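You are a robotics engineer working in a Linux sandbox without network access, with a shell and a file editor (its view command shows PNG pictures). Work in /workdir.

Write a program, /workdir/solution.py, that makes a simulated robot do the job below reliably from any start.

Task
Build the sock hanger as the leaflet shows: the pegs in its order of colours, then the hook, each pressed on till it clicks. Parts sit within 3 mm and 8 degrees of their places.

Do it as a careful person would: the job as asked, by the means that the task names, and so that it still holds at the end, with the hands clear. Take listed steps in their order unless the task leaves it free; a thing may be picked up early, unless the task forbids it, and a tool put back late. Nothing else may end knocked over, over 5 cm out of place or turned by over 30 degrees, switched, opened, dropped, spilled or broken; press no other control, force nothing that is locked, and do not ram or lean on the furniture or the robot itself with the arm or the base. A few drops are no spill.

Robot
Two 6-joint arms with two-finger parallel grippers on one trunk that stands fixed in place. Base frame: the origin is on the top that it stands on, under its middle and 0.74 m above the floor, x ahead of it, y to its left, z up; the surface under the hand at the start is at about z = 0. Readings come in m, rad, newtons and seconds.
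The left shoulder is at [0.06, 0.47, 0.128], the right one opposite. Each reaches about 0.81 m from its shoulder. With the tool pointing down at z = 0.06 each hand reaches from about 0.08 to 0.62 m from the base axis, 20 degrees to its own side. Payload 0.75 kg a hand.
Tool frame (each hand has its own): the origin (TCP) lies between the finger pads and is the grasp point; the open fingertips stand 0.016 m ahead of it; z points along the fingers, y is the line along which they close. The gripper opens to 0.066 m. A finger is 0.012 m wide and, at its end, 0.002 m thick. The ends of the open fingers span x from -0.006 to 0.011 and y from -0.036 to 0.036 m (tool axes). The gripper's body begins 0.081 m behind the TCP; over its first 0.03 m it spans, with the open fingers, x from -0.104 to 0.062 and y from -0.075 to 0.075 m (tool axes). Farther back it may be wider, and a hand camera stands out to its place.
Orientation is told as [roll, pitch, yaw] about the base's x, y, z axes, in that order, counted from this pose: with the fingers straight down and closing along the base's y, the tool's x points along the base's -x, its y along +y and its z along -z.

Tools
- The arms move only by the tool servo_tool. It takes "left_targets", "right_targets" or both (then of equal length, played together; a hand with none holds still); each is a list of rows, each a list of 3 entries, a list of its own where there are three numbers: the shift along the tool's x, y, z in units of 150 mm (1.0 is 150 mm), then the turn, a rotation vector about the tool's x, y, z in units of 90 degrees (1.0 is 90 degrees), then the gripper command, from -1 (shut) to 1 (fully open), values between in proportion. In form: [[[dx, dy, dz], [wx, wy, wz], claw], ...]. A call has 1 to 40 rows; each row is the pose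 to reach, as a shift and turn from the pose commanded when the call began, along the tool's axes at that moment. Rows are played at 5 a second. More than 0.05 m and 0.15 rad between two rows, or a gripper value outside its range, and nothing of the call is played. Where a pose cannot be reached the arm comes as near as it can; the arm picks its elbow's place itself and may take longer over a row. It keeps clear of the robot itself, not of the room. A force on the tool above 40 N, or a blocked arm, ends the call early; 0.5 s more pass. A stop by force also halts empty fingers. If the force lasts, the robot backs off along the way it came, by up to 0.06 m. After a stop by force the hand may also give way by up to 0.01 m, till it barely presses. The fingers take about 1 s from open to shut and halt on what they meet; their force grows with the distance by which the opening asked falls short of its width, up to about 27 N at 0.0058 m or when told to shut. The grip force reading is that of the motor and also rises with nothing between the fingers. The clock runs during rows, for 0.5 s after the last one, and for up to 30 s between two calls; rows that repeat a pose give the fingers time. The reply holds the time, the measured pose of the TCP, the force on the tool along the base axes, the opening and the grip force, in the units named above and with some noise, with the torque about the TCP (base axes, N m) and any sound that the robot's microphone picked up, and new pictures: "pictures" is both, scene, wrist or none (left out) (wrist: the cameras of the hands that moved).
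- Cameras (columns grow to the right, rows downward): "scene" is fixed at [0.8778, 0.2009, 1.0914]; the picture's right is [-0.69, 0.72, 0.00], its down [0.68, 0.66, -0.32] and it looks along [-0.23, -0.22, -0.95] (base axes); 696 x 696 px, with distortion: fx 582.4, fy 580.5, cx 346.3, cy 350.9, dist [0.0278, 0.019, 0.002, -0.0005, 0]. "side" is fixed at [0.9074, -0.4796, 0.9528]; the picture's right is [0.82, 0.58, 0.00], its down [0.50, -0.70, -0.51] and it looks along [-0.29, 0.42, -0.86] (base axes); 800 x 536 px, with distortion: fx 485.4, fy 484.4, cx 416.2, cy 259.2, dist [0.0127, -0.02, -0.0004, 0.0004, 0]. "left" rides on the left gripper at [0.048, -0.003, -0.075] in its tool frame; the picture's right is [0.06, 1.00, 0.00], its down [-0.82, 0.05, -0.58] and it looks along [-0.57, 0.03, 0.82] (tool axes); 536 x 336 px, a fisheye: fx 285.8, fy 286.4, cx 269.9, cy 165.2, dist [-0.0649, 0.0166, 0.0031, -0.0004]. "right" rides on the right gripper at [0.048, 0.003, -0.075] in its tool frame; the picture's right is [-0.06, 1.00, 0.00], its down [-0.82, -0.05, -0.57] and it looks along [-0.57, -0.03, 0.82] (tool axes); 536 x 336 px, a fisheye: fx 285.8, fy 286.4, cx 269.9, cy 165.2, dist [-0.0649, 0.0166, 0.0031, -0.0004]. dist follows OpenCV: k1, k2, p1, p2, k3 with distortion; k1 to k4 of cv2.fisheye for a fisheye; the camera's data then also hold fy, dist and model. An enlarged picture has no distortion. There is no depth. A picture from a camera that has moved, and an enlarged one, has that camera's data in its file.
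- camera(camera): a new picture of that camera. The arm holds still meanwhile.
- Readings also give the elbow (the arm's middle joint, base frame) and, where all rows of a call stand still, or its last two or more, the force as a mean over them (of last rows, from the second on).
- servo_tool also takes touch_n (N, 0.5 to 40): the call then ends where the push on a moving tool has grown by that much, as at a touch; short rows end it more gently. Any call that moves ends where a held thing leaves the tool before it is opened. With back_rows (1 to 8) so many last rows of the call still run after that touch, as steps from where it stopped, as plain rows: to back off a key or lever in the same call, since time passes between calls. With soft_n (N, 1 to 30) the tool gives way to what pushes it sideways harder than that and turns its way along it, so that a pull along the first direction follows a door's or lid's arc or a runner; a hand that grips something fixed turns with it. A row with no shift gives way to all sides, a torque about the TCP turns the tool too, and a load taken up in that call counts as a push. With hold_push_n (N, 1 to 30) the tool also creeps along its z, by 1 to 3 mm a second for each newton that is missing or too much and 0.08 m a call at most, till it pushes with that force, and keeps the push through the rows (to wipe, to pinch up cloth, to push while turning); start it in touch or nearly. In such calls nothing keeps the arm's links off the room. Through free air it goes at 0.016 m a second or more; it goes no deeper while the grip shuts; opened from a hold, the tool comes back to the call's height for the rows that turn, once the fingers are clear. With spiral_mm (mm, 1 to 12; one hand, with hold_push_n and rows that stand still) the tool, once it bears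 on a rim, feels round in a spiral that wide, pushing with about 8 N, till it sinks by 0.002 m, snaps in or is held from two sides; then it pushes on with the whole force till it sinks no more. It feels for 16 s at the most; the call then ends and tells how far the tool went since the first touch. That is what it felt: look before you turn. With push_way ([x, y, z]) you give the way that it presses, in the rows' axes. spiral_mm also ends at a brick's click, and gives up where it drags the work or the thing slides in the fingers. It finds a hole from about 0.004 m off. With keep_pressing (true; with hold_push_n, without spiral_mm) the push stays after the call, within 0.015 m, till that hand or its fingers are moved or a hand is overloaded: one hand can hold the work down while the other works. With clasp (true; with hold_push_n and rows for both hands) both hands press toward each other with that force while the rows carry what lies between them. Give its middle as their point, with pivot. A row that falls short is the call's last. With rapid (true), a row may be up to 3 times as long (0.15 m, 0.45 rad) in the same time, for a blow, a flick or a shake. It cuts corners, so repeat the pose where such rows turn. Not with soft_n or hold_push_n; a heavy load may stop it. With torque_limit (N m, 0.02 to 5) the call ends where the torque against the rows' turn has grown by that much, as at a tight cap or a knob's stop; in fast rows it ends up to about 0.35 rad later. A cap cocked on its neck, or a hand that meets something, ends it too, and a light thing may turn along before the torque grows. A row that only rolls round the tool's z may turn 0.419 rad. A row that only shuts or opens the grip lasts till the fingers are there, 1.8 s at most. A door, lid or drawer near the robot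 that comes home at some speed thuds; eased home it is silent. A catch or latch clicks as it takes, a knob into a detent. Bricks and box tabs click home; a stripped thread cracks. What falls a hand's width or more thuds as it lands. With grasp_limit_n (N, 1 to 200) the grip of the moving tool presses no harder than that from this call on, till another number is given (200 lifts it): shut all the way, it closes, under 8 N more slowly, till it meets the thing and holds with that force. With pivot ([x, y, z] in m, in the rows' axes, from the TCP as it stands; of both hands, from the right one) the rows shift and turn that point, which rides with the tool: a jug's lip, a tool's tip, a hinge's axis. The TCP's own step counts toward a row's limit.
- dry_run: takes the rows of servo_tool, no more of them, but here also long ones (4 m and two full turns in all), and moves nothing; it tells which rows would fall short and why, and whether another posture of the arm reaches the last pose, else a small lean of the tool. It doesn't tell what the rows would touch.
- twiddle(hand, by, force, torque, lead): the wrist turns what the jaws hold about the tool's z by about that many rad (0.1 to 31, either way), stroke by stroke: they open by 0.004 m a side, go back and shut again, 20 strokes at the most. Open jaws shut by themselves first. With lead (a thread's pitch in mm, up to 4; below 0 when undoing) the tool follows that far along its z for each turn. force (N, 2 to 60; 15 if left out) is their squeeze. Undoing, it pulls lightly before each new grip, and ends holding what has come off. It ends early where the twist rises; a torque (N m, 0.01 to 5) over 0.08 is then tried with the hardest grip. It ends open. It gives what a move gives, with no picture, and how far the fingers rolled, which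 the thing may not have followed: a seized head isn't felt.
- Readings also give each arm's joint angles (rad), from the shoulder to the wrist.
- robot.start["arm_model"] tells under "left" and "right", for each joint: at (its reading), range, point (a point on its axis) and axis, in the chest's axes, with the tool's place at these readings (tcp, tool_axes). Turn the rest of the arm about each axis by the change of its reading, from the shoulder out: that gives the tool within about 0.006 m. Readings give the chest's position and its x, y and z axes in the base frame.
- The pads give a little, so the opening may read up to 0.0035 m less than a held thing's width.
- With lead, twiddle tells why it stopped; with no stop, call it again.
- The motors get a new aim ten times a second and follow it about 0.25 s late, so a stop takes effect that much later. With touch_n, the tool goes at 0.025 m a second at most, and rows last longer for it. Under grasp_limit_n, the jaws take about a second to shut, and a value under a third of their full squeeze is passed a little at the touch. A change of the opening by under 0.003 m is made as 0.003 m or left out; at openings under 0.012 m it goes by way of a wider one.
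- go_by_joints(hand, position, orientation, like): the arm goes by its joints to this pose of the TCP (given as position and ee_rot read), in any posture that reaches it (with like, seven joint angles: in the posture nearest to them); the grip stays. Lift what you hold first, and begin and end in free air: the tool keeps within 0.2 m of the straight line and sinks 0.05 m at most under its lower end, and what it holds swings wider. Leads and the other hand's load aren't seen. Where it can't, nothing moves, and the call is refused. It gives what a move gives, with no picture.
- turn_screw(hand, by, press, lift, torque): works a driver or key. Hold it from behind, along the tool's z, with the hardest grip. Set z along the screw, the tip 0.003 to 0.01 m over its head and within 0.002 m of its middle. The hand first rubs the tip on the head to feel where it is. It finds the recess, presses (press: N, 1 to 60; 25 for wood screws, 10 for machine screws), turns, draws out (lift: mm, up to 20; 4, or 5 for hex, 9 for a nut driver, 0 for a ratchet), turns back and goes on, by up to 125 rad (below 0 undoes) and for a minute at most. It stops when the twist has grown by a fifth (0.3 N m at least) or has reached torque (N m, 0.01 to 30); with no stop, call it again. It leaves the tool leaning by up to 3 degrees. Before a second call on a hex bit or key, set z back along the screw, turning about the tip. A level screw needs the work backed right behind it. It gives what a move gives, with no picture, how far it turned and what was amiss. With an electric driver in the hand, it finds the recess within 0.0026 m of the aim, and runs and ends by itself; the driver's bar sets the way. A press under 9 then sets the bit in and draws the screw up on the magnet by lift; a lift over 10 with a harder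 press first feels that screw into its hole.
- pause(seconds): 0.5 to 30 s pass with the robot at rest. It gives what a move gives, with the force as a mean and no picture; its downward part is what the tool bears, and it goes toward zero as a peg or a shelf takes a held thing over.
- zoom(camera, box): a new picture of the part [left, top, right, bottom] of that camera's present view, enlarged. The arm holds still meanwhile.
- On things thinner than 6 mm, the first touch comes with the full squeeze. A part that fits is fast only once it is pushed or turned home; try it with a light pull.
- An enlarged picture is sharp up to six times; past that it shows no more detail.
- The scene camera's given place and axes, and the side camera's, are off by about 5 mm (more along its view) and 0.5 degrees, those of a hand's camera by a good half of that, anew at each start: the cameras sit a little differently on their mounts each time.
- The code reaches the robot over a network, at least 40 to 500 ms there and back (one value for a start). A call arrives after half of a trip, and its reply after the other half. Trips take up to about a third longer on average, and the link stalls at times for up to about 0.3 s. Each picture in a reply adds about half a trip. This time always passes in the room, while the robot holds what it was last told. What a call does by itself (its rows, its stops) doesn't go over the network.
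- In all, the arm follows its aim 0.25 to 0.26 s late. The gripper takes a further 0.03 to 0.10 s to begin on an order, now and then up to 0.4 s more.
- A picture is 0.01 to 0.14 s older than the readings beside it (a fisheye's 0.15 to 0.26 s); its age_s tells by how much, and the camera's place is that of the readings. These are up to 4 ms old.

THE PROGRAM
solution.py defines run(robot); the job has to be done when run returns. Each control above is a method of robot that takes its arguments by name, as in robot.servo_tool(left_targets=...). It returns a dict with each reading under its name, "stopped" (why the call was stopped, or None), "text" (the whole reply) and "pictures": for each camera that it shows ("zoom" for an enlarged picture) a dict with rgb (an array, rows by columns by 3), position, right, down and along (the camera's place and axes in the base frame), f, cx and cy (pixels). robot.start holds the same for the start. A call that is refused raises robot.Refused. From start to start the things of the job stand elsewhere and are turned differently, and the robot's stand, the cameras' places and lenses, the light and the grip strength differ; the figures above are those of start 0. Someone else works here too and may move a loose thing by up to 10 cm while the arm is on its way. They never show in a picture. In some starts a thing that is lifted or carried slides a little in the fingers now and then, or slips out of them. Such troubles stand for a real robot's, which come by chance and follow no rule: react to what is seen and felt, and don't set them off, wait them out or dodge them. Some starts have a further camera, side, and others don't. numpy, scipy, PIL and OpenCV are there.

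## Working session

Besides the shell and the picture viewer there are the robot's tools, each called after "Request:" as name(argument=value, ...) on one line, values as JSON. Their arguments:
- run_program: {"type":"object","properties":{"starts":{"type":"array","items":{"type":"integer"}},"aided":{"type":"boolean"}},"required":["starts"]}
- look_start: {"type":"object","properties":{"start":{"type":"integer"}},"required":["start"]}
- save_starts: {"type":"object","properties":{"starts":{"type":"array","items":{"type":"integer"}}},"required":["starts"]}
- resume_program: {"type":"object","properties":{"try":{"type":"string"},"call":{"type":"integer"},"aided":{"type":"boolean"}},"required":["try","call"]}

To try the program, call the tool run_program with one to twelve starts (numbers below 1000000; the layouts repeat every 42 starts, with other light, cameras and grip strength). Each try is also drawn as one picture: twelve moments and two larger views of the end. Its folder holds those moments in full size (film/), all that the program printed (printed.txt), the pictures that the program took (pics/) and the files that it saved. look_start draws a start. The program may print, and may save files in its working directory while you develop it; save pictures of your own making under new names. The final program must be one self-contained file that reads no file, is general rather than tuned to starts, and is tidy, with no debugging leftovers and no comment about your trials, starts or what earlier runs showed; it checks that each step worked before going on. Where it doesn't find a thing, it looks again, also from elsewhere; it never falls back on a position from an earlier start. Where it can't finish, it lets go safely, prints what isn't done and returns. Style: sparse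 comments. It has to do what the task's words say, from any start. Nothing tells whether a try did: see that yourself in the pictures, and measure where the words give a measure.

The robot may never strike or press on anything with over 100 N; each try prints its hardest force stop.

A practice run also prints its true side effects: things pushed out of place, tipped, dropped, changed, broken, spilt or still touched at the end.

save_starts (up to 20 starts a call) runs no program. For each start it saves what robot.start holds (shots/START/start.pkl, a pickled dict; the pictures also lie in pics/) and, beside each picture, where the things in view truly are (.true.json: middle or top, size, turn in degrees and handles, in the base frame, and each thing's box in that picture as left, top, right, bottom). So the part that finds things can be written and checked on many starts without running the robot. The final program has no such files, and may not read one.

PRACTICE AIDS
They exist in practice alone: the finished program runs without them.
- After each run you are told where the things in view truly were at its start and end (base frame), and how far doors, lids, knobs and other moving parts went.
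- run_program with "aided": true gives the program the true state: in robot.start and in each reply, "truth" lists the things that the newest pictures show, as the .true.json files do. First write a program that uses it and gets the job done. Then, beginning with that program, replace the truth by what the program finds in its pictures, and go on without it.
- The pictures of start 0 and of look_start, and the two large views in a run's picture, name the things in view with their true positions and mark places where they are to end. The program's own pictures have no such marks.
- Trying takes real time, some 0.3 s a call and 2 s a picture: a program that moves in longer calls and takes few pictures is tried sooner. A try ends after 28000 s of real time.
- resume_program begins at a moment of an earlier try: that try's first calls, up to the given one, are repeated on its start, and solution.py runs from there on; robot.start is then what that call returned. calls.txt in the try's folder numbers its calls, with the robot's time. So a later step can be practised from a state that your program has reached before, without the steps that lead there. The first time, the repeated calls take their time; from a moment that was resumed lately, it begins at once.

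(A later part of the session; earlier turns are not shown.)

Request:
run_program(starts=[10], aided=true)

```text
start 10: the program ran to its end; ended at 212 s after 274 calls; force stops 0; side effects: none; picture: runs/008_start10/film.png
truly, at the start (base frame, m): sock hanger frame middle [0.463, -0.013, 0.009], turned 89.0 degrees; red sock peg middle [0.461, -0.265, 0.011], turned 83.0 degrees; orange sock peg middle [0.56, 0.333, 0.011], turned 79.0 degrees; yellow sock peg middle [0.571, -0.278, 0.011], turned 83.0 degrees; green sock peg middle [0.558, -0.387, 0.011], turned 83.0 degrees; teal sock peg middle [0.572, 0.397, 0.011], turned 79.0 degrees; blue sock peg middle [0.449, -0.374, 0.011], turned 83.0 degrees; purple sock peg middle [0.548, 0.269, 0.011], turned 79.0 degrees; hanger hook middle [0.447, 0.354, 0.01], turned 79.0 degrees; hanger leaflet middle [0.209, 0.021, 0.133], turned 78.0 degrees; hanger peg tray middle [0.513, -0.326, 0.007], turned 83.0 degrees; hanger hook tray middle [0.504, 0.343, 0.007], turned 79.0 degrees
truly, at the end (base frame, m): sock hanger frame middle [0.466, -0.007, 0.009], turned 89.0 degrees; red sock peg middle [0.524, -0.158, 0.012], turned 89.0 degrees; orange sock peg middle [0.56, 0.333, 0.011], turned 79.0 degrees; yellow sock peg middle [0.526, -0.058, 0.011], turned 89.0 degrees; green sock peg middle [0.558, -0.387, 0.011], turned 83.0 degrees; teal sock peg middle [0.527, 0.042, 0.012], turned 90.0 degrees; blue sock peg middle [0.449, -0.374, 0.011], turned 83.0 degrees; purple sock peg middle [0.529, 0.142, 0.012], turned 89.0 degrees; hanger hook middle [0.447, 0.354, 0.01], turned 79.0 degrees; hanger hook tray middle [0.504, 0.343, 0.007], turned 79.0 degrees; hanger peg tray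 middle [0.513, -0.326, 0.007], turned 83.0 degrees
 -0.0  -0.2   0.3] fit [  0.0  -0.1  -0.2] slip [ -0.7  -0.3   3.9] 0.87 0.65 F [ -5.7   6.6   3.5] w15.6 
to15.5 174.7 [  1.1  -0.8  14.7   0.0  -0.3  -0.3] fit [  0.0  -0.3   0.0] slip [ -0.7  -0.3   3.9] 0.85 0.62 F [ -2.4   3.5   4.0] w15.6 
to15.5 176.3 [ -0.7   2.3  14.1   0.6   0.4   0.1] fit [ -0.1   0.2   0.0] slip [ -0.7  -0.3   3.9] 0.86 0.62 F [ -7.5   9.1   1.6] w15.6 
to15.5 178.0 [  1.3  -1.8  17.3  -0.3  -0.5  -0.0] fit [  0.1  -0.1  -0.1] slip [ -0.7  -0.3   3.9] 0.87 0.64 F [ -7.7   9.4   1.6] w15.6 
to15.5 179.6 [ -0.3   0.9  16.3   0.4   0.2   0.1] fit [ -0.1  -0.1  -0.1] slip [ -0.7  -0.3   3.9] 0.86 0.64 F [ -2.0   4.3   3.4] w15.6 
to15.5 181.2 [ -0.0  -0.2  13.9  -0.1   0.1   0.2] fit [  0.3   0.2   0.2] slip [ -0.7  -0.3   3.9] 0.86 0.64 F [ -2.9   2.8   3.7] w15.6 
to 6.9 183.0 [  0.3  -0.1  10.2  -0.3   0.0  -0.1] fit [ -0.3  -0.5   0.2] slip [ -0.7  -0.3   3.9] 0.87 0.60 F [ -3.2   3.9   4.2] w15.6 
to 3.2 184.9 [  0.3  -0.1   8.1  -0.5  -0.1   0.1] fit [  0.7  -0.5  -0.3] slip [ -0.7  -0.3   3.9] 0.87 0.60 F [ -3.9   3.3   8.8] w15.6 
press 187.1 [  0.3  -0.1   6.6  -0.5   0.2   0.1] fit [ -0.1   0.7  -0.2] slip [ -0.7  -0.3   3.9] 0.87 0.58 F [ -7.7   9.2   9.1] w15.6 
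press 189.6 [  0.3  -0.1   5.9  -0.3   0.3   0.2] fit [  0.1  -0.1  -0.0] slip [ -0.6  -0.3   3.9] 0.86 0.57 F [ -7.7   9.3  12.0] w15.6 
press 191.8 [  0.2  -0.1   5.4  -0.1   0.2   0.3] fit [ -0.5   0.9  -0.3] slip [ -0.7  -0.3   3.9] 0.85 0.59 F [ -6.5   6.7  15.4] w15.6 
press 194.1 [  0.2  -0.1   4.0  -0.1   0.4   0.1] fit [ -0.0  -0.2  -0.1] slip [ -0.7  -0.3   3.9] 0.88 0.59 F [ -4.8   5.0  20.7] w15.6 
press 196.3 [  0.2  -0.1   2.2  -0.0   0.5   0.2] fit [ -0.7   0.7   0.1] slip [ -0.7  -0.3   3.9] 0.88 0.59 F [ -3.6   5.4  19.1] w15.6 
press 198.5 [ -0.2  -0.0   0.6   0.4   1.0   0.5] fit [ -1.4   2.1  -0.4] slip [ -1.0  -0.1   3.9] 0.84 0.57 F [ -9.9  11.1  24.3] w15.6 {'heard': 'snap'}
0.4699, 0.434]
left joints allow a turn about the tool's z of: [4.014, -1.92]
the left forearm leant on something, up to 34 N
chest position: [-0.0, -0.0, 0.128]
chest axes: [[1.0, 0.0, 0.0006], [0.0, 1.0, 0.0003], [-0.0006, -0.0003, 1.0]]
heard: snap
hardest press of base, trunk or arm so far: 39 N
ease 203.6 [ -1.4   0.8   5.1  -0.9  -0.3   0.4] fit [  4.4   1.2   1.4] slip [ -0.7  -0.2   3.7] 0.83 0.34 F [  0.6   1.2  -0.3] w15.6 
open 205.4 [  3.2  -0.4   0.9  -2.0   1.8   1.0] fit [ -1.3   0.9  -0.1] slip [  2.7  -5.6   5.0] 0.67 0.59 F [ -1.9   2.2   1.4] w29.6
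```

```bash
cd /workdir; head -60 runs/008*/printed.txt | tr -s ' '
```

```text
True
True
pick 7.3 [-11.4 -4.8 69.0 -1.8 0.3 2.6] fit [ -1.0 3.6 1.0 1.8 0.1 -2.6] 0.78 F [ -2.5 -1.9 -0.4] w40.2 
pick 10.2 [ -0.6 0.1 31.4 -0.3 0.2 0.2] fit [ 0.5 -0.2 -0.0 0.3 -0.2 -0.2] 0.76 F [ -0.3 0.1 1.2] w40.2 
pick 12.1 [ 0.1 -0.0 17.3 0.0 0.3 0.2] fit [ 0.0 -0.2 -0.1 -0.2 -0.1 -0.0] 0.78 F [ -0.3 -0.4 1.5] w40.2 
pick 14.0 [ -0.5 -0.5 5.5 0.2 0.2 0.2] fit [ -0.2 -0.0 0.2 -0.1 0.1 -0.0] 0.74 F [ 1.2 -0.7 1.5] w40.2 
pick 15.6 [ -0.2 -0.3 -1.1 0.1 0.3 -0.1] fit [ 0.1 -0.0 0.1 0.1 0.0 0.0] 0.75 F [ -0.9 0.1 0.8] w40.2 
shut 17.5 F [ -0.1 0.1 3.2] w15.6 
held [ 0.6 -0.4 0.6 0.2 -0.4 0.4] 0.7559700332469921
first 21.7 [ 2.2 -0.6 60.3 -0.4 0.4 -1.0] fit [ -0.4 0.0 -0.2] slip [ -0.1 0.2 -0.0] 0.76 0.70 F [ -4.1 -3.1 -0.6] w15.6 
to22.0 24.6 [ -2.5 -0.8 23.3 0.0 -0.2 0.2] fit [ 0.6 0.1 -0.2] slip [ -0.2 0.3 0.0] 0.75 0.69 F [ 1.2 -0.6 0.9] w15.6 
to15.5 26.4 [ -1.6 -0.3 14.0 -0.0 0.4 0.3] fit [ -0.3 0.1 0.8] slip [ -0.3 0.5 0.1] 0.74 0.66 F [ -4.4 -2.2 0.2] w15.6 
to15.5 28.1 [ 0.2 0.5 14.2 0.2 -0.2 0.0] fit [ -0.1 -0.3 0.3] slip [ -0.3 0.5 0.1] 0.74 0.69 F [ -2.0 -2.4 0.5] w15.6 
to 7.2 29.9 [ 0.2 -0.0 9.7 -0.2 -0.3 -0.3] fit [ 0.8 0.6 -0.3] slip [ -0.3 0.5 0.1] 0.76 0.67 F [ -2.4 -1.4 3.9] w15.6 
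to 2.7 31.7 [ 0.1 -0.2 7.1 -0.2 -0.5 -0.2] fit [ 1.0 0.9 -0.6] slip [ -0.3 0.5 0.1] 0.76 0.65 F [ -0.8 -0.2 7.2] w15.6 
press 33.8 [ 0.2 -0.1 5.5 -0.1 -0.6 0.1] fit [ -0.0 -0.3 0.6] slip [ -0.4 0.6 0.1] 0.75 0.68 F [ -2.2 -0.5 10.8] w15.6 
press 35.8 [ 0.2 -0.1 4.7 -0.2 -0.5 0.1] fit [ -0.2 0.1 -0.5] slip [ -0.4 0.6 0.1] 0.74 0.68 F [ -1.0 -1.2 15.3] w15.6 
press 37.9 [ 0.3 -0.0 0.2 0.0 -0.2 0.1] fit [ 0.1 -0.3 0.6] slip [ -0.4 0.6 0.1] 0.74 0.64 F [ 3.1 2.9 14.9] w15.6 {'heard': 'snap'}
28.9
right_joint angles: [0.649, 0.632, 0.0, 1.33, -0.101, 1.03, 0.763]
right_elbow: [0.2401, -0.3342, 0.3351]
right joints allow a turn about the tool's z of: [2.269, -3.84]
chest position: [-0.0, -0.0, 0.128]
chest axes: [[1.0, 0.0, 0.0002], [0.0, 1.0, -0.0001], [-0.0002, 0.0001, 1.0]]
heard: snap
ease 40.8 [ 0.4 -0.0 -0.2 0.1 -0.1 0.2] fit [ -0.1 -0.1 0.5] slip [ -0.3 0.6 0.1] 0.73 0.66 F [ -0.8 -1.0 -0.2] w15.6 
open 42.6 [ 0.4 -0.2 0.0 0.1 -0.3 0.2] fit [ -0.0 0.2 -0.3] slip [ -0.2 0.4 0.0] 0.74 0.64 F [ -2.5 -1.3 -0.3] w29.6 
pick 46.9 [-27.4 2.4 59.1 -0.3 0.5 0.3] fit [ -2.7 -1.0 -0.7 -0.1 0.1 -0.3] 0.74 F [ 4.8 2.1 -0.9] w39.8 
pick 49.8 [ -2.7 -0.9 26.7 -0.5 0.5 0.4] fit [ 0.2 -0.3 -0.1 0.0 -0.0 -0.1] 0.75 F [ -3.4 -1.2 1.0] w39.8 
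pick 51.5 [ 0.9 0.4 17.4 0.2 -0.2 -0.1] fit [ 0.4 -0.2 0.1 -0.0 -0.1 -0.0] 0.76 F [ 1.1 1.4 2.0] w39.8 
pick 53.6 [ -0.6 -0.3 4.8 0.1 0.2 -0.1] fit [ 0.0 -0.2 -0.2 0.1 -0.2 0.0] 0.79 F [ -0.1 -0.4 1.2] w39.8 
pick 55.1 [ -0.2 -0.0 -1.7 -0.1 0.3 0.0] fit [ -0.0 0.0 0.1 -0.0 0.1 0.0] 0.78 F [ 0.4 -0.5 1.8] w39.8 
shut 57.0 F [ -0.4 -0.5 3.7] w15.6 
held [ -1.1 -0.0 -0.3 0.2 0.3 1.0] 0.8325488709018255
first 62.0 [ -0.1 -2.2 59.5 0.4 -0.1 -0.6] fit [ -0.4 1.3 -0.5] slip [ -0.1 0.0 0.3] 0.81 0.66 F [ -3.7 -3.5 -0.4] w15.6 
to22.0 64.9 [ 0.1 -1.2 23.1 -0.2 -0.7 0.0] fit [ 0.1 -0.1 0.2] slip [ -0.0 0.0 0.1] 0.85 0.66 F [ 0.6 0.3 1.6] w15.6 
to15.5 66.7 [ -0.4 0.2 15.9 -0.2 -0.6 -0.2] fit [ 0.0 -0.2 0.0] slip [ -0.1 0.1 0.1] 0.84 0.65 F [ -2.9 -3.6 0.6] w15.6 
to 8.9 68.5 [ 0.3 0.1 10.0 0.1 -0.1 0.3] fit [ -0.2 0.6 0.0] slip [ -0.1 0.1 0.1] 0.84 0.62 F [ 0.5 0.9 2.1] w15.6 
to 3.0 70.3 [ 0.3 0.1 8.5 0.1 0.0 0.0] fit [ 0.5 0.2 0.1] slip [ -0.2 0.1 0.1] 0.84 0.61 F [ -1.2 0.5 6.6] w15.6 
press 72.5 [ 0.4 0.0 5.7 0.3 0.1 -0.0] fit [ -0.2 -0.1 -0.1] slip [ -0.1 0.1 0.1] 0.81 0.61 F [ -1.8 -1.6 9.6] w15.6 
press 74.8 [ 0.4 0.0 4.4 -0.0 0.1 -0.2] fit [ 0.0 0.1 -0.1] slip [ -0.1 0.1 0.1] 0.84 0.60 F [ -2.5 -0.7 15.7] w15.6 
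press 77.0 [ 0.2 0.0 0.3 -0.1 0.5 -0.2] fit [ 0.1 -0.0 -0.0] slip [ -0.2 0.1 0.1] 0.75 0.60 F [ 0.8 0.4 17.3] w15.6 {'heard': 'snap'}
_force: 29.1
right_joint angles: [0.859, 0.777, 0.0, 1.114, -0.375, 0.993, 1.094]
right_elbow: [0.2249, -0.2789, 0.3]
right joints allow a turn about the tool's z of: [1.92, -4.014]
chest position: [-0.0, -0.0, 0.128]
chest axes: [[1.0, 0.0, 0.0003], [0.0, 1.0, 0.0], [-0.0003, 0.0, 1.0]]
heard: snap
ease 80.0 [ 0.1 0.1 0.4 0.0 0.3 -0.3] fit [ 0.8 0.6 0.2] slip [ -0.3 0.2 0.1] 0.76 0.60 F [ -0.2 1.0 0.5] w15.6 
open 82.1 [ 0.1 -0.0 0.3 0.1 0.5 -0.3] fit [ -0.0 0.0 -0.0] slip [ -0.1 0.3 -0.0] 0.79 0.58 F [ 1.4 1.3 -0.4] w29.6 
pick 92.2 [ -7.2 5.5 69.5 3.6 1.0 -1.9] fit [ 0.3 -8.0 2.3 -3.7 -1.0 1.7] 0.77 F [ -4.4 1.9 0.5] w40.2 
pick 95.0 [ 0.5 -0.9 33.1 0.6 0.2 0.1] fit [ 0.6 1.0 0.6 -0.0 -0.0 0.3] 0.77 F [ 0.3 0.1 1.1] w40.2 
pick 97.0 [ -0.7 -0.5 15.8 0.3 0.2 -0.2] fit [ 0.4 0.2 -0.0 -0.1 -0.1 0.1] 0.76 F [ 0.6 -0.4 0.6] w40.2 
pick 98.8 [ -1.0 0.8 4.0 -0.5 0.2 0.2] fit [ 0.2 -0.0 0.3 0.1 0.0 0.1] 0.74 F [ 0.2 -0.7 1.0] w40.2 
pick 100.4 [ -2.0 1.1 -1.5 -0.3 0.7 -0.0] fit [ -0.1 0.2 -0.0 -0.1 0.0 0.0] 0.75 F [ -2.4 0.6 0.6] w40.2 
shut 102.3 F [ -3.1 0.6 2.2] w15.6 
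held [ 0.3 1.2 0.3 0.4 -0.2 -0.5] 0.7615042351144545
first 106.5 [ 0.5 1.1 57.0 -0.3 -1.8 0.3] fit [ -4.7 0.9 0.8] slip [ -0.0 0.0 -0.0] 0.76 0.81 F [ -5.6 3.8 -1.0] w15.6 
to22.0 109.2 [ 1.0 -1.0 23.9 0.6 -0.4 0.2] fit [ 0.4 -0.4 -0.6] slip [ -0.0 0.0 -0.0] 0.75 0.80 F [ 0.5 0.2 0.9] w15.6 
```

```bash
cd /workdir && ls && wc -l src/*.py exp/e3.py
```

```text
dev.py
devlib.py
exp
mont.py
pics
py
runs
shots
solution.py
src
start0
v
  101 src/a_geom.py
  229 src/b_track.py
  107 src/c_shapes.py
  133 src/d_arm.py
   52 exp/e3.py
  622 total
```

```bash
cd /workdir && cat src/a_geom.py src/b_track.py
```

```text
"""Builds the sock hanger: the pegs in the leaflet's order of colours, then the hook."""
import itertools

import cv2
import numpy as np
from scipy.optimize import linear_sum_assignment
from scipy.spatial import ConvexHull
from scipy.spatial.transform import Rotation

MM = 0.001
DEG = np.pi / 180
FINGERS_DOWN = np.diag([-1.0, 1.0, -1.0])
inv = np.linalg.inv
norm = np.linalg.norm


class Trouble(Exception):
    """A step did not work."""


# ---------------------------------------------------------------- poses

def pose(position=(0, 0, 0), turn=(0, 0, 0)):
    T = np.eye(4)
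    T[:3, :3] = Rotation.from_rotvec(turn).as_matrix()
    T[:3, 3] = position
    return T


def flat_pose(x, y, z, yaw):
    return pose((x, y, z), (0, 0, yaw))


def raised(T, height):
    return pose((0, 0, height)) @ T


def apply(T, points):
    return np.asarray(points) @ T[:3, :3].T + T[:3, 3]


def turn_of(T):
    return Rotation.from_matrix(T[:3, :3]).as_rotvec()


def yaw_of(T):
    return np.arctan2(T[1, 0], T[0, 0])


def wrap(angle):
    return (angle + np.pi) % (2 * np.pi) - np.pi


def between(A, B, share):
    T = A @ pose(turn=share * turn_of(inv(A) @ B))
    T[:3, 3] = A[:3, 3] + share * (B[:3, 3] - A[:3, 3])
    return T


class Chain:
    """Kinematics of one arm."""

    def __init__(self, start, side):
        model = start["arm_model"][side]
        chest = np.eye(4)
        chest[:3, :3] = np.array(start["chest axes"]).T
        chest[:3, 3] = start["chest position"]
        self.used = [i for i, axis in enumerate(model["axis"]) if norm(axis) > 0.5]
        self.zero = np.array(model["at"])[self.used]
        self.limits = np.array(model["range"])[self.used]
        self.points = apply(chest, model["point"])[self.used]
        self.axes = np.array(model["axis"])[self.used] @ chest[:3, :3].T
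        self.axes /= norm(self.axes, axis=1, keepdims=True)
        tool_turn = Rotation.from_matrix(np.array(model["tool_axes"]).T).as_rotvec()
        self.tool = chest @ pose(model["tcp"], tool_turn)
        self.shoulder = self.points[1]
        self.upper = norm(self.points[2] - self.points[1])
        self.fore = norm(self.points[4] - self.points[2])
        self.hand = norm(self.tool[:3, 3] - self.points[4])

    def forward(self, angles):
        """The tool's pose and its Jacobian."""
        T, points, axes = np.eye(4), [], []
        for point, axis, angle in zip(self.points, self.axes, angles - self.zero):
            points.append(apply(T, point))
            axes.append(T[:3, :3] @ axis)
            step = pose(turn=axis * angle)
            step[:3, 3] = point - step[:3, :3] @ point
            T = T @ step
        T = T @ self.tool
        return T, np.hstack([np.cross(axes, T[:3, 3] - points), axes]).T

    def solve(self, goal, angles):
        for _ in range(40):
            T, jacobian = self.forward(angles)
            error = np.r_[goal[:3, 3] - T[:3, 3], turn_of(goal @ inv(T))]
            if norm(error) < 1e-6:
                break
            step = np.linalg.solve(jacobian.T @ jacobian + 1e-5 * np.eye(6), jacobian.T @ error)
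            angles = angles + step / max(1, abs(step).max() / 0.2)
        return angles


# ---------------------------------------------------------------- fitting shapes to pictures

class Solid:
    """A convex body between two outlines; level is how strongly it shows in its cue map."""

    def __init__(self, low, high, level=1.0, weight=1.0):
        low, high = np.array(low, float) * MM, np.array(high, float) * MM
        self.corners = np.vstack([low, high])
        self.planes = np.unique(np.round(ConvexHull(self.corners).equations, 7), axis=0)
        self.edges = [*zip(low, np.roll(low, 1, 0)), *zip(high, np.roll(high, 1, 0)), *zip(low, high)]
        self.level, self.weight = level, weight


class Shape:
    """Several solids, with sample points along their edges."""

    def __init__(self, solids, spacing=1.0):
        self.solids = solids
        self.planes = np.zeros((len(solids), max(len(s.planes) for s in solids), 4), np.float32)
        self.planes[..., 3] = -1
        points, ways, weights = [], [], []
        for planes, solid in zip(self.planes, solids):
            planes[:len(solid.planes)] = solid.planes
            for a, b in solid.edges if solid.weight else []:
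                count = int(norm(b - a) / (spacing * MM) * solid.weight)
                for share in (np.arange(count) + 1) / (count + 1):
                    points.append(a + share * (b - a))
                    ways.append((b - a) / norm(b - a))
                    weights.append(solid.weight)
        self.points, self.ways, self.weights = np.array(points), np.array(ways), np.array(weights)
        self.levels = np.array([s.level for s in solids] + [0.0])
        self.corners = np.vstack([s.corners for s in solids])

    def cast(self, T, origin, rays):
        """For each ray the distance, the solid (-1: none) and the normal of the face that it hits."""
        planes = self.planes
        start = planes[..., :3] @ apply(inv(T), origin).astype(np.float32) + planes[..., 3]
        slope = planes[..., :3] @ (rays @ T[:3, :3]).T.astype(np.float32)
        slope[abs(slope) < 1e-9] = 1e-9
        cross = -start[..., None] / slope
        entries = np.where(slope < 0, cross, -np.inf)
        entry = entries.max(1)
        entry[(entry > np.where(slope > 0, cross, np.inf).min(1)) | (entry < 0)] = np.inf
        solid, each = entry.argmin(0), np.arange(len(rays))
        distance = entry[solid, each]
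        normal = planes[solid, entries[solid, :, each].argmax(1), :3]
        missed = np.isinf(distance)
        return distance, np.where(missed, -1, solid), normal * ~missed[:, None]


class View:
    """A picture with its camera."""

    def __init__(self, picture, T=None):
        self.rgb = picture["rgb"].astype(np.float32)
        self.size = np.array(self.rgb.shape[1::-1])
        self.focal = np.array([picture["f"], picture.get("fy", picture["f"])])
        self.centre = np.array([picture["cx"], picture["cy"]]) - 0.5
        self.model, self.dist = picture.get("model"), picture.get("dist")
        if T is None:
            axes = np.array([picture["right"], picture["down"], picture["along"]]).T
            T = pose(picture["position"], Rotation.from_matrix(axes).as_rotvec())
        self.T = T

    def bend(self, angle):
        return angle * np.polyval(np.r_[self.dist[::-1], 1], angle ** 2)

    def project(self, points):
        x, y, z = np.moveaxis((points - self.T[:3, 3]) @ self.T[:3, :3], -1, 0)
        if self.model == "fisheye":
            r = np.hypot(x, y) + 1e-12
            scale = self.bend(np.minimum(np.arctan2(r, z), 1.5)) / r
        else:
            scale = 1 / np.maximum(z, 1e-4)
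        x, y = x * scale, y * scale
        if self.model == "radial":
            k1, k2, p1, p2, k3 = self.dist
            r2 = np.minimum(x * x + y * y, 1.5)
            gain = 1 + r2 * (k1 + r2 * (k2 + r2 * k3))
            x, y = (x * gain + 2 * p1 * x * y + p2 * (r2 + 2 * x * x),
                    y * gain + 2 * p2 * x * y + p1 * (r2 + 2 * y * y))
        return np.stack([x, y], -1) * self.focal + self.centre

    def shows(self, pixels, margin=2):
        inside = ((pixels > margin) & (pixels < self.size - 1 - margin)).all(-1)
        if self.model == "fisheye":
            inside &= norm((pixels - self.centre) / self.focal, axis=-1) < 0.95
        return inside


def sample(image, pixels):
    pixels = pixels.astype(np.float32)
    return cv2.remap(image, pixels[..., 0], pixels[..., 1], cv2.INTER_LINEAR, borderMode=cv2.BORDER_REPLICATE)


def blur(image, sigma):
    return cv2.GaussianBlur(image, (0, 0), sigma)


class Outline:
    """The edge points of a shape that a view shows; step is the rise of the cue across each."""

    def __init__(self, shape, T, view, covers=(), most=1200):
        origin = view.T[:3, 3]
        points = apply(T, shape.points)
        index = np.flatnonzero(view.shows(view.project(points)))
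        index = index[::len(index) // (2 * most) + 1]
        points = points[index]
        distance = norm(points - origin, axis=1)
        rays = (points - origin) / distance[:, None]
        across = np.cross(rays, shape.ways[index] @ T[:3, :3].T)
        keep = norm(across, axis=1) > 0.25
        across /= norm(across, axis=1, keepdims=True) + 1e-9
        (d0, s0, n0), (d1, s1, n1) = (shape.cast(T, origin, rays + across * (side / distance[:, None]))
                                      for side in (-0.05 * MM, 0.05 * MM))
        d0, d1 = np.minimum(d0, 9), np.minimum(d1, 9)
        keep &= abs(np.minimum(d0, d1) - distance) < 0.6 * MM
        keep &= ((n0 * n1).sum(1) < 0.6) | (abs(d0 - d1) > 2 * MM)
        for (cover, place), side in itertools.product(covers, (-0.6 * MM, 0.6 * MM)):
            wide = rays + across * (side / distance[:, None])
            keep &= cover.cast(place, origin, wide)[0] > distance - 0.5 * MM
        self.view, self.index = view, index[keep]
        self.points, self.weights = shape.points[self.index], shape.weights[self.index]
        self.pixels = view.project(points[keep])
        normals = view.project((points + across * 0.1 * MM)[keep]) - self.pixels
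        self.scale = norm(normals, axis=1) / (0.1 * MM)
        self.normals = normals / norm(normals, axis=1, keepdims=True)
        self.step = (shape.levels[s1] - shape.levels[s0])[keep]

    def offsets(self, T):
        return ((self.view.project(apply(T, self.points)) - self.pixels) * self.normals).sum(1)

    def find_edges(self, image, reach, signed):
        """Notes the three clearest edges within reach (pixels) of each point."""
        pitch = max(0.5, reach / 12)
        steps = np.arange(-reach - 2 * pitch, reach + 2.01 * pitch, pitch)
        line = self.pixels[:, None] + steps[None, :, None] * self.normals[:, None]
        along = self.normals[:, None, ::-1] * (1, -1) * max(1.0, pitch)
        profile = sum(sample(image, line + k * along) for k in (-1, 0, 1)) / 3
        slope = profile[:, 2:] - profile[:, :-2]
        slope = slope * np.where(abs(self.step) > 0.5, self.step, 0)[:, None] if signed else norm(slope, axis=2)
        before, here, after = slope[:, :-2], slope[:, 1:-1], slope[:, 2:]
        peaks = np.where((here > before) & (here >= after), here, 0).clip(0)
        places = steps[2:-2] + pitch * (after - before) / np.maximum(4 * here - 2 * before - 2 * after, 1e-6)
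        best = np.argsort(-peaks, 1)[:, :3]
        peaks = np.take_along_axis(peaks, best, 1)
        self.found = np.take_along_axis(places, best, 1).clip(-2 * reach, 2 * reach)
        clear = 0.06 if signed else 5.0
        self.clarity = peaks ** 2 / (peaks ** 2 + clear ** 2) * np.sqrt(peaks / (peaks[:, :1] + 1e-9))

    def match(self, T, width):
        """Each point's distance from its likeliest edge, and how well that fits."""
        gaps = self.found - self.offsets(T)[:, None]
        fits = self.clarity / (1 + (gaps / width) ** 2) ** 2
        best = fits.argmax(1)[:, None]
        return np.take_along_axis(gaps, best, 1)[:, 0], np.take_along_axis(fits, best, 1)[:, 0]


class Fit:
    """The pose of a shape in one or more views, within a spread about a guess."""

    def __init__(self, shape, guess, views, cue, spread, covers=(), pivot=(0, 0, 0)):
        self.shape, self.views, self.covers = shape, views, covers
        self.cues = [cue(view) for view in views]
        self.base, self.back = guess @ pose(pivot), inv(pose(pivot))
        self.spread = np.array(spread) * np.repeat([MM, DEG], 3)
        self.x = np.zeros(6)
        self.quality = 0.0

    def at(self, x):
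        return self.base @ pose(x[:3], x[3:]) @ self.back

    @property
    def T(self):
        return self.at(self.x)

    def outlines(self, most):
        pairs = [(Outline(self.shape, self.T, view, self.covers, most), cue)
                 for view, cue in zip(self.views, self.cues)]
        return [pair for pair in pairs if len(pair[0].points) > 12]

    def search(self, reach, turn, pitch):
        """Tries all shifts and turns in the shape's plane."""
        shifts = np.arange(-reach, reach + pitch / 2, pitch)
        shifts = np.array([(x, y, 0) for x in shifts for y in shifts])
        best = (0, self.x)
        for outline, cue in self.outlines(300)[:1]:
            cue = blur(cue, max(0.6, 0.5 * pitch * np.median(outline.scale)))
            used = abs(outline.step) > 0.5
            across = (outline.normals * (outline.scale * pitch * np.sign(outline.step))[:, None])[used]
            for angle in np.linspace(-turn, turn, 2 * int(turn / (2.5 * DEG)) + 1) if used.any() else []:
                x = self.x + [0, 0, 0, 0, 0, angle]
                points = apply(self.at(x), outline.points[used])
                pixels = outline.view.project(points + (shifts @ self.base[:3, :3].T)[:, None])
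                rise = sample(cue, pixels + across) - sample(cue, pixels - across)
                score = (np.tanh(3 * rise) * outline.view.shows(pixels)).mean(1)
                if score.max() > best[0]:
                    best = (score.max(), x + np.r_[shifts[score.argmax()], 0, 0, 0])
        self.x = best[1]
        return self

    def refine(self, reaches=(4, 2, 1)):
        """Closes in on the cue's edges within these reaches (mm), then on all edges of the picture."""
        for reach in [*reaches, 0, 0]:
            pairs = self.outlines(400 if reach else 1000)
            for outline, cue in pairs:
                outline.reach = max(2.0, (reach or 0.45) * MM * np.median(outline.scale))
                image = blur(cue, max(0.7, outline.reach / 10)) if reach else blur(outline.view.rgb, 0.7)
                outline.find_edges(image, outline.reach, signed=bool(reach))
            self.last = [outline for outline, _ in pairs]
            for share in (0.9, 0.6, 0.45, 0.35):
                self.adjust(share)
        fits = [o.match(self.T, 0.6 * o.reach)[1][abs(o.step) > 0.5] for o in self.last]
        self.quality = sum(f.sum() for f in fits) / (sum(map(len, fits)) + 10)
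        return self

    def adjust(self, share):
        normal, pull = np.diag(self.spread ** -2.0), -self.x / self.spread ** 2
        T = self.T
        nudged = [self.at(self.x + 1e-5 * way) for way in np.eye(6)]
        for outline in self.last:
            width = share * outline.reach
            gaps, fits = outline.match(T, width)
            jacobian = (np.array([outline.offsets(N) for N in nudged]) - outline.offsets(T)) / 1e-5
            weighted = jacobian * fits * outline.weights / (2 * width) ** 2
            normal, pull = normal + weighted @ jacobian.T, pull + weighted @ gaps
        self.x = self.x + np.linalg.solve(normal, pull)
```

```bash
cd /workdir && cat src/c_shapes.py src/d_arm.py exp/e3.py
```

```text
# ---------------------------------------------------------------- the things (mm)
# A part's origin is under the middle of its socket, the frame's under its middle stud.
# Their x points the way that the mounted pegs hang.

HUES = {"red": 0, "orange": 30, "yellow": 53, "green": 132, "teal": 180, "blue": 221, "purple": 267}
PLATE, STUD_TOP = 4.1, 16.5
STUD_HEIGHT = (STUD_TOP - PLATE) * MM
TRAY_FLOOR = 4 * MM
STUDS = [(0, 50 * k) for k in range(-3, 4)] + [(-62, 0)]
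SEATS = [pose(np.array([x, y, PLATE]) * MM) for x, y in STUDS]
PAD = np.array([3.3, 0, 12]) * MM


def rectangle(x0, x1, y0, y1):
    return np.array([(x0, y0), (x1, y0), (x1, y1), (x0, y1)])


def layer(outline, z):
    return [(x, y, z) for x, y in outline]


def prism(outline, low, high, **kind):
    return Solid(layer(outline, low), layer(outline, high), **kind)


def socket_walls(length, width, hole_length, hole_width):
    a, b, c, d = length / 2, width / 2, hole_length / 2, hole_width / 2
    return [rectangle(-a, -c, -b, b), rectangle(c, a, -b, b), rectangle(-c, c, -b, -d), rectangle(-c, c, d, b)]


def peg_solids(x=0, y=0, z=0, level=1.0, weight=1.0):
    jaw = np.array([(10.4, 4.6), (10.4, 8.35), (34, 8.35), (52, 7.15), (64, 3.5), (64, 0), (34, 0)])
    head = [prism(wall + (x, y), z, z + 13, level=level, weight=weight)
            for wall in socket_walls(20.9, 16.9, 12.7, 8.7)]
    return head + [prism(jaw * (1, side) + (x, y), z + 0.2, z + 11.7, level=level, weight=0.6 * weight)
                   for side in (-1, 1)]


def hook_solids():
    solids = [prism(wall, 0, 13) for wall in socket_walls(22.9, 22.9, 12.7, 12.7)]
    bend = [(-47 + 23.8 * np.cos(a), 23.8 * np.sin(a)) for a in np.linspace(48, 290, 11) * DEG]
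    spine = np.array([(-11.4, 0), (-19, 0), *bend])
    ways = np.diff(spine, axis=0)
    ways /= norm(ways, axis=1, keepdims=True)
    mitres = np.vstack([ways[:1], ways]) + np.vstack([ways, ways[-1:]])
    mitres = 2 * mitres[:, ::-1] * (1, -1) / (mitres ** 2).sum(1, keepdims=True)
    rings = [[(*(point + 4.6 * np.cos(a) * mitre), 4.5 + 4.6 * np.sin(a)) for a in np.arange(22.5, 360, 45) * DEG]
             for point, mitre in zip(spine, mitres)]
    return solids + [Solid(a, b, weight=0.2) for a, b in zip(rings, rings[1:])]


def frame_solids(pegs=0):
    """The frame with its first so many pegs on."""
    strut = np.array([(-67.5, 17), (-57.7, 17), (-23, 132), (-23, 164)])
    bars = [(rectangle(-17, 12.6, -167.7, 167.7), PLATE), (rectangle(-23.75, -16.15, -167.7, 167.7), 10.5),
            (rectangle(-79.6, -20, -17.7, 17.7), PLATE), (strut, 8.8), (strut * (1, -1), 8.8)]
    solids = [prism(outline, 0.5, top, weight=0.4) for outline, top in bars]
    for k, (x, y) in enumerate(STUDS):
        if k < pegs:
            solids += peg_solids(x, y, PLATE, level=0.2, weight=0.5)
            continue
        half = 3.9 if k < len(HUES) else 5.9
        foot, top = (rectangle(c - 5.9, 5.9 - c, c - half, half - c) + (x, y) for c in (0, 1.15))
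        solids += [prism(foot, PLATE, 15, level=0.2), Solid(layer(foot, 15), layer(top, STUD_TOP), level=0.2)]
    return solids


def fingers(opening, length=30):
    tip = np.array(layer(rectangle(-1.9, 8.5, 0.4, 1.4), 16))
    taper = (np.array(layer(rectangle(-10.4, 14.7, 2.3, 13.8), -14)) - tip) / 30
    solids = [Solid(*[(end + (0, opening / MM / 2, 0)) * (1, side, 1) for end in (tip, tip + length * taper)])
              for side in (-1, 1)]
    for solid in solids:
        del solid.edges[4:8]
    return Shape(solids, 0.5)


def whiteness(view):
    grey = view.rgb.min(2)
    return 1.5 * grey / np.percentile(grey, 98)


def darkness(view):
    return -np.log(view.rgb.max(2) + 15)


def colour_cue(hue):
    def cue(view):
        hues, saturation, _ = cv2.split(cv2.cvtColor(blur(view.rgb, 0.6) + 10, cv2.COLOR_RGB2HSV))
        return np.maximum(saturation - 0.15, 0) / 0.4 * np.exp(-(wrap((hues - hue) * DEG) / (20 * DEG)) ** 2)
    return cue


class Part:
    def __init__(self, name):
        self.is_hook = name == "hook"
        self.name = name if self.is_hook else f"{name} peg"
        self.shape = Shape(hook_solids() if self.is_hook else peg_solids(), 0.5)
        self.cue = darkness if self.is_hook else colour_cue(HUES[name])
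        self.width = (22.8 if self.is_hook else 16.8) * MM

    def grip(self, lean):
        """The tool's pose in the part's axes, with the fingers leaning toward its x."""
        height = (4 if self.is_hook else 2.5) + 4 * np.cos(lean) + 5.5 * abs(np.sin(lean))
        return pose((0, 0, height * MM), (0, np.pi - lean, 0)) @ pose(-PAD)


# ---------------------------------------------------------------- the arms

class Arm:
    """An arm whose joints sag and stick, steered by its readings and its hand camera."""

    PLAY = np.array([0.004, 0.012, 0.005, 0.0015, 0.003, 0.005])
    STIFFNESS = np.array([100.0, 250.0, 250.0, 80.0, 80.0, 30.0])

    def __init__(self, robot, side):
        self.robot, self.side = robot, side
        self.sign = 1 if side == "left" else -1
        self.chain = Chain(robot.start, side)
        self.reply = robot.start
        self.mount = inv(self.read) @ View(robot.start["pictures"][side]).T
        self.shift, self.twist = np.eye(4), np.eye(4)
        self.aim, self.slack = self.angles, np.zeros(6)
        self.opening = self.reading("gripper_width")

    def reading(self, name):
        return np.array(self.reply[f"{self.side}_{name}"])

    @property
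    def angles(self):
        return self.reading("joint angles")[self.chain.used]

    @property
    def read(self):
        T = pose(self.reading("position"))
        T[:3, :3] = Rotation.from_euler("xyz", self.reading("ee_rot")).as_matrix() @ FINGERS_DOWN
        return T

    @property
    def T(self):
        """Where the tool is, with what the camera has shown of the readings' error."""
        return self.shift @ self.read @ self.twist

    def correct(self, seen, actual):
        T, read = actual @ inv(seen) @ self.T, self.read
        self.shift, self.twist = pose(T[:3, 3] - read[:3, 3]), pose(turn=turn_of(inv(read) @ T))

    def look(self, close=True):
        reply = self.reply if self.side in self.reply.get("pictures", {}) else self.robot.camera(camera=self.side)
        pictures = [reply["pictures"][self.side]]
        if close:
            pictures.append(self.robot.zoom(camera=self.side, box=[150, 10, 390, 240])["pictures"]["zoom"])
        return [View(picture, self.T @ self.mount) for picture in pictures]

    def cover(self):
        return fingers(self.reading("gripper_width"), 60), self.T

    def calibrate(self):
        """Finds how the camera sits on the hand from the open fingers in its picture."""
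        shape = fingers(self.reading("gripper_width"))
        fit = Fit(shape, self.T, self.look(), darkness, (3, 3, 3, 0.3, 0.3, 0.3))
        if fit.search(9 * MM, 0, MM).refine((3, 2, 1)).quality < 0.6:
            return False
        self.mount = inv(fit.T) @ self.T @ self.mount
        return True

    def reset(self, read):
        """Goes to a pose by an absolute order, so that the aim is known."""
        orientation = Rotation.from_matrix(read[:3, :3] @ FINGERS_DOWN).as_euler("xyz")
        self.reply = self.robot.go_by_joints(hand=self.side, position=read[:3, 3].tolist(),
                                             orientation=orientation.tolist(),
                                             like=self.reading("joint angles").tolist())
        self.aim, self.slack = self.chain.solve(read, self.angles), np.zeros(6)

    def play(self, aims, opening=None, rest=2, **options):
        self.opening = self.opening if opening is None else opening
        claw = float(np.clip(self.opening / 0.033 - 1, -1, 1))
        aims = [*aims, *[aims[-1]] * rest]
        while aims:
            origin, rows = inv(self.chain.forward(self.aim)[0]), []
            for aim in aims[:40]:
                step = origin @ self.chain.forward(aim)[0]
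                rows.append([(step[:3, 3] / 0.15).tolist(), (turn_of(step) / (90 * DEG)).tolist(), claw])
                self.slack = np.clip(self.slack + aim - self.aim, -self.PLAY, self.PLAY)
                self.aim = aim
            aims = aims[40:]
            self.reply = self.robot.servo_tool(**{f"{self.side}_targets": rows}, **options)
            if self.reply["stopped"]:
                raise Trouble(f"the {self.side} arm was stopped: {self.reply['stopped']}")

    def set_fingers(self, opening):
        self.play([self.aim], opening)

    def ramp(self, aim, pace=10 * MM, start=None):
        start = self.aim if start is None else start
        move = inv(self.chain.forward(start)[0]) @ self.chain.forward(aim)[0]
        count = int(max(norm(move[:3, 3]) / pace, norm(turn_of(move)) / 0.1)) + 1
        return list(np.linspace(start, aim, count + 1)[1:])

    def aim_for(self, goal, near):
        read = inv(self.shift) @ goal @ inv(self.twist)
        wrist = read[:3, 3] - self.chain.hand * read[:3, 2] - self.chain.shoulder
        read[:3, 3] -= wrist * max(0, 1 - 0.603 / norm(wrist))
        return self.chain.solve(read, near) - [0, 0.04 * norm(wrist[:2]), 0.009, 0, 0, 0]

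    def travel(self, *goals, opening=None, pace=30 * MM):
        """Moves along straight lines through the goals."""
        aims, here = [self.aim], self.T
        for goal in goals:
            count = int(max(norm(goal[:3, 3] - here[:3, 3]) / pace, norm(turn_of(inv(here) @ goal)) / 0.09)) + 1
            for k in range(1, count + 1):
                aims += self.ramp(self.aim_for(between(here, goal, k / count), aims[-1]), 40 * MM, aims[-1])
            here = goal
        self.play(aims[1:], opening)

    def nudge(self, goal):
        """A short, exact move. The sticky big joints stay put where the wrist can make up for them."""
        T = self.T
        pad = apply(T, PAD)
        jacobian = self.chain.forward(self.angles)[1]
        jacobian[:3] += np.cross(jacobian[3:].T, pad - T[:3, 3]).T
        tolerance = np.array([0.2 * MM, 0.2 * MM, 0.4 * MM, 0.8 * DEG, 0.8 * DEG, 0.5 * DEG])
        error = np.r_[apply(goal, PAD) - pad, turn_of(goal @ inv(T))] / tolerance
        jacobian /= tolerance[:, None]
        options = []
        for free in itertools.product((0, 1), (0, 1)):
            active = jacobian * [*free, 1, 1, 1, 1]
            step = np.linalg.solve(active.T @ active + np.eye(6) / 0.06 ** 2, active.T @ error)
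            reversals = np.sum(step[:2] * self.slack[:2] < 0)
            options.append((norm(active @ step - error) ** 2 + 0.15 * sum(free) + 0.6 * reversals, step))
        step = min(options, key=lambda option: option[0])[1]
        take_up = (np.sign(step) * self.PLAY - self.slack) * np.minimum(1, abs(step) / 0.001)
        self.play(self.ramp(self.aim + take_up + step, 6 * MM, self.aim + take_up))

    def bear_down(self, force):
        """Adds a force straight down by aiming each joint as far beyond as it yields."""
        lever = self.chain.forward(self.angles)[1][2]
        self.play(self.ramp(self.aim - force * lever / self.STIFFNESS, 3 * MM))

import pickle
LOG=[]
np.set_printoptions(linewidth=200,formatter={'float':lambda x:'%5.1f'%x})
def six(T): return np.r_[T[:3,3]/MM,turn_of(T)/DEG]
def say(tag,arm,*a): print(tag,arm.reply['time_s'],*a,'F',arm.reading('force'),'w%.1f'%(arm.reading('gripper_width')*1000),{k:v for k,v in arm.reply.items() if 'sound' in k or 'heard' in k} or '')
def run(robot):
    T={t['name'].split()[0] if 'sock peg' in t['name'] else t['name']:t for t in robot.start['truth']}
    tp=lambda t,z,dx:flat_pose(*t['centre'][:2],z,(t['yaw']-90)*DEG)@pose((dx,0,0))
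    frame=tp(T['sock hanger frame'],0,.0335)
    arms={s:Arm(robot,s) for s in('left','right')}
    for a in arms.values():
        P=pose([.36,.5*a.sign,.25]);P[:3,:3]=FINGERS_DOWN;a.reset(P);print(a.calibrate())
    for side,name,k,lean in(('right','red',0,10),('right','yellow',2,25),('left','purple',6,5),('left','teal',4,22)):
        arm=arms[side];part=Part(name);place=tp(T[name],TRAY_FLOOR,-.0268);goal=place@part.grip(lean*DEG)
        arm.travel(goal@pose((0,0,-.07)),opening=.04)
        for i,h in enumerate((.03,.016,.004,0,None)):
            f=Fit(part.shape,place,arm.look(),part.cue,(12,12,6,3,3,4),[arm.cover()])
            if i==0:f.search(.025,7*DEG,.0025)
            f.refine((3,1.5,1));arm.correct(f.T,place)
            say('pick',arm,six(inv(place)@arm.T@inv(part.grip(lean*DEG))),'fit',six(inv(place)@f.T),'%.2f'%f.quality)
            if h is not None:arm.nudge(raised(goal,h))
        held=inv(arm.T)@place
        arm.set_fingers(0);say('shut',arm)
        arm.travel(raised(arm.T,.06),pace=.015)
        def hold(i):
            v=arm.look();f=Fit(part.shape,arm.T@held,v,part.cue,(3,3,3,3,6,3),[arm.cover()]).refine((3,1.5,1) if i else(1.5,1));return v,f
        v,f=hold(1);print('held',six(inv(held)@inv(arm.T)@f.T),f.quality);held=inv(arm.T)@f.T;h0=held
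        seat=frame@SEATS[k];sh=Shape(frame_solids())
        arm.travel(raised(seat,.055)@inv(held))
        def see(tag,first=False):
            nonlocal held
            v,f=hold(0);held=inv(arm.T)@f.T
            g=Fit(sh,frame,v,whiteness,(12,12,6,3,3,4),[arm.cover(),(part.shape,f.T)],SEATS[k][:3,3])
            if first:g.search(.021,5*DEG,.003)
            g.refine();arm.correct(g.T,frame);rel=inv(seat)@arm.T@held
            say(tag,arm,six(rel),'fit',six(inv(seat)@g.T@SEATS[k])[:3],'slip',six(inv(h0)@held)[[0,2,4]],'%.2f %.2f'%(f.quality,g.quality));return rel
        rel=see('first',True)
        for i in range(14):
            e=norm(rel[:2,3]);z=rel[2,3]
            if z<.009:break
            h=.022 if e>.003 or z>.03 else .0155 if e>.0008 or z>.018 else z-.007
            arm.nudge(raised(seat,h)@inv(held));rel=see('to%4.1f'%(h*1000))
        if rel[2,3]<.009:
            for i in range(8):
                arm.bear_down(5);rel=see('press')
                if rel[2,3]<.0007 or arm.reading('force')[2]>30:break
            print(arm.reply['text'][-300:])
            arm.play(arm.ramp(arm.aim_for(arm.T,arm.aim),.005));see('ease')
        arm.set_fingers(.03);see('open')
        arm.travel(raised(arm.T,.06),pace=.015)
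        if k in(2,4):P=pose([.36,.5*arm.sign,.25]);P[:3,:3]=FINGERS_DOWN;arm.travel(P)
```

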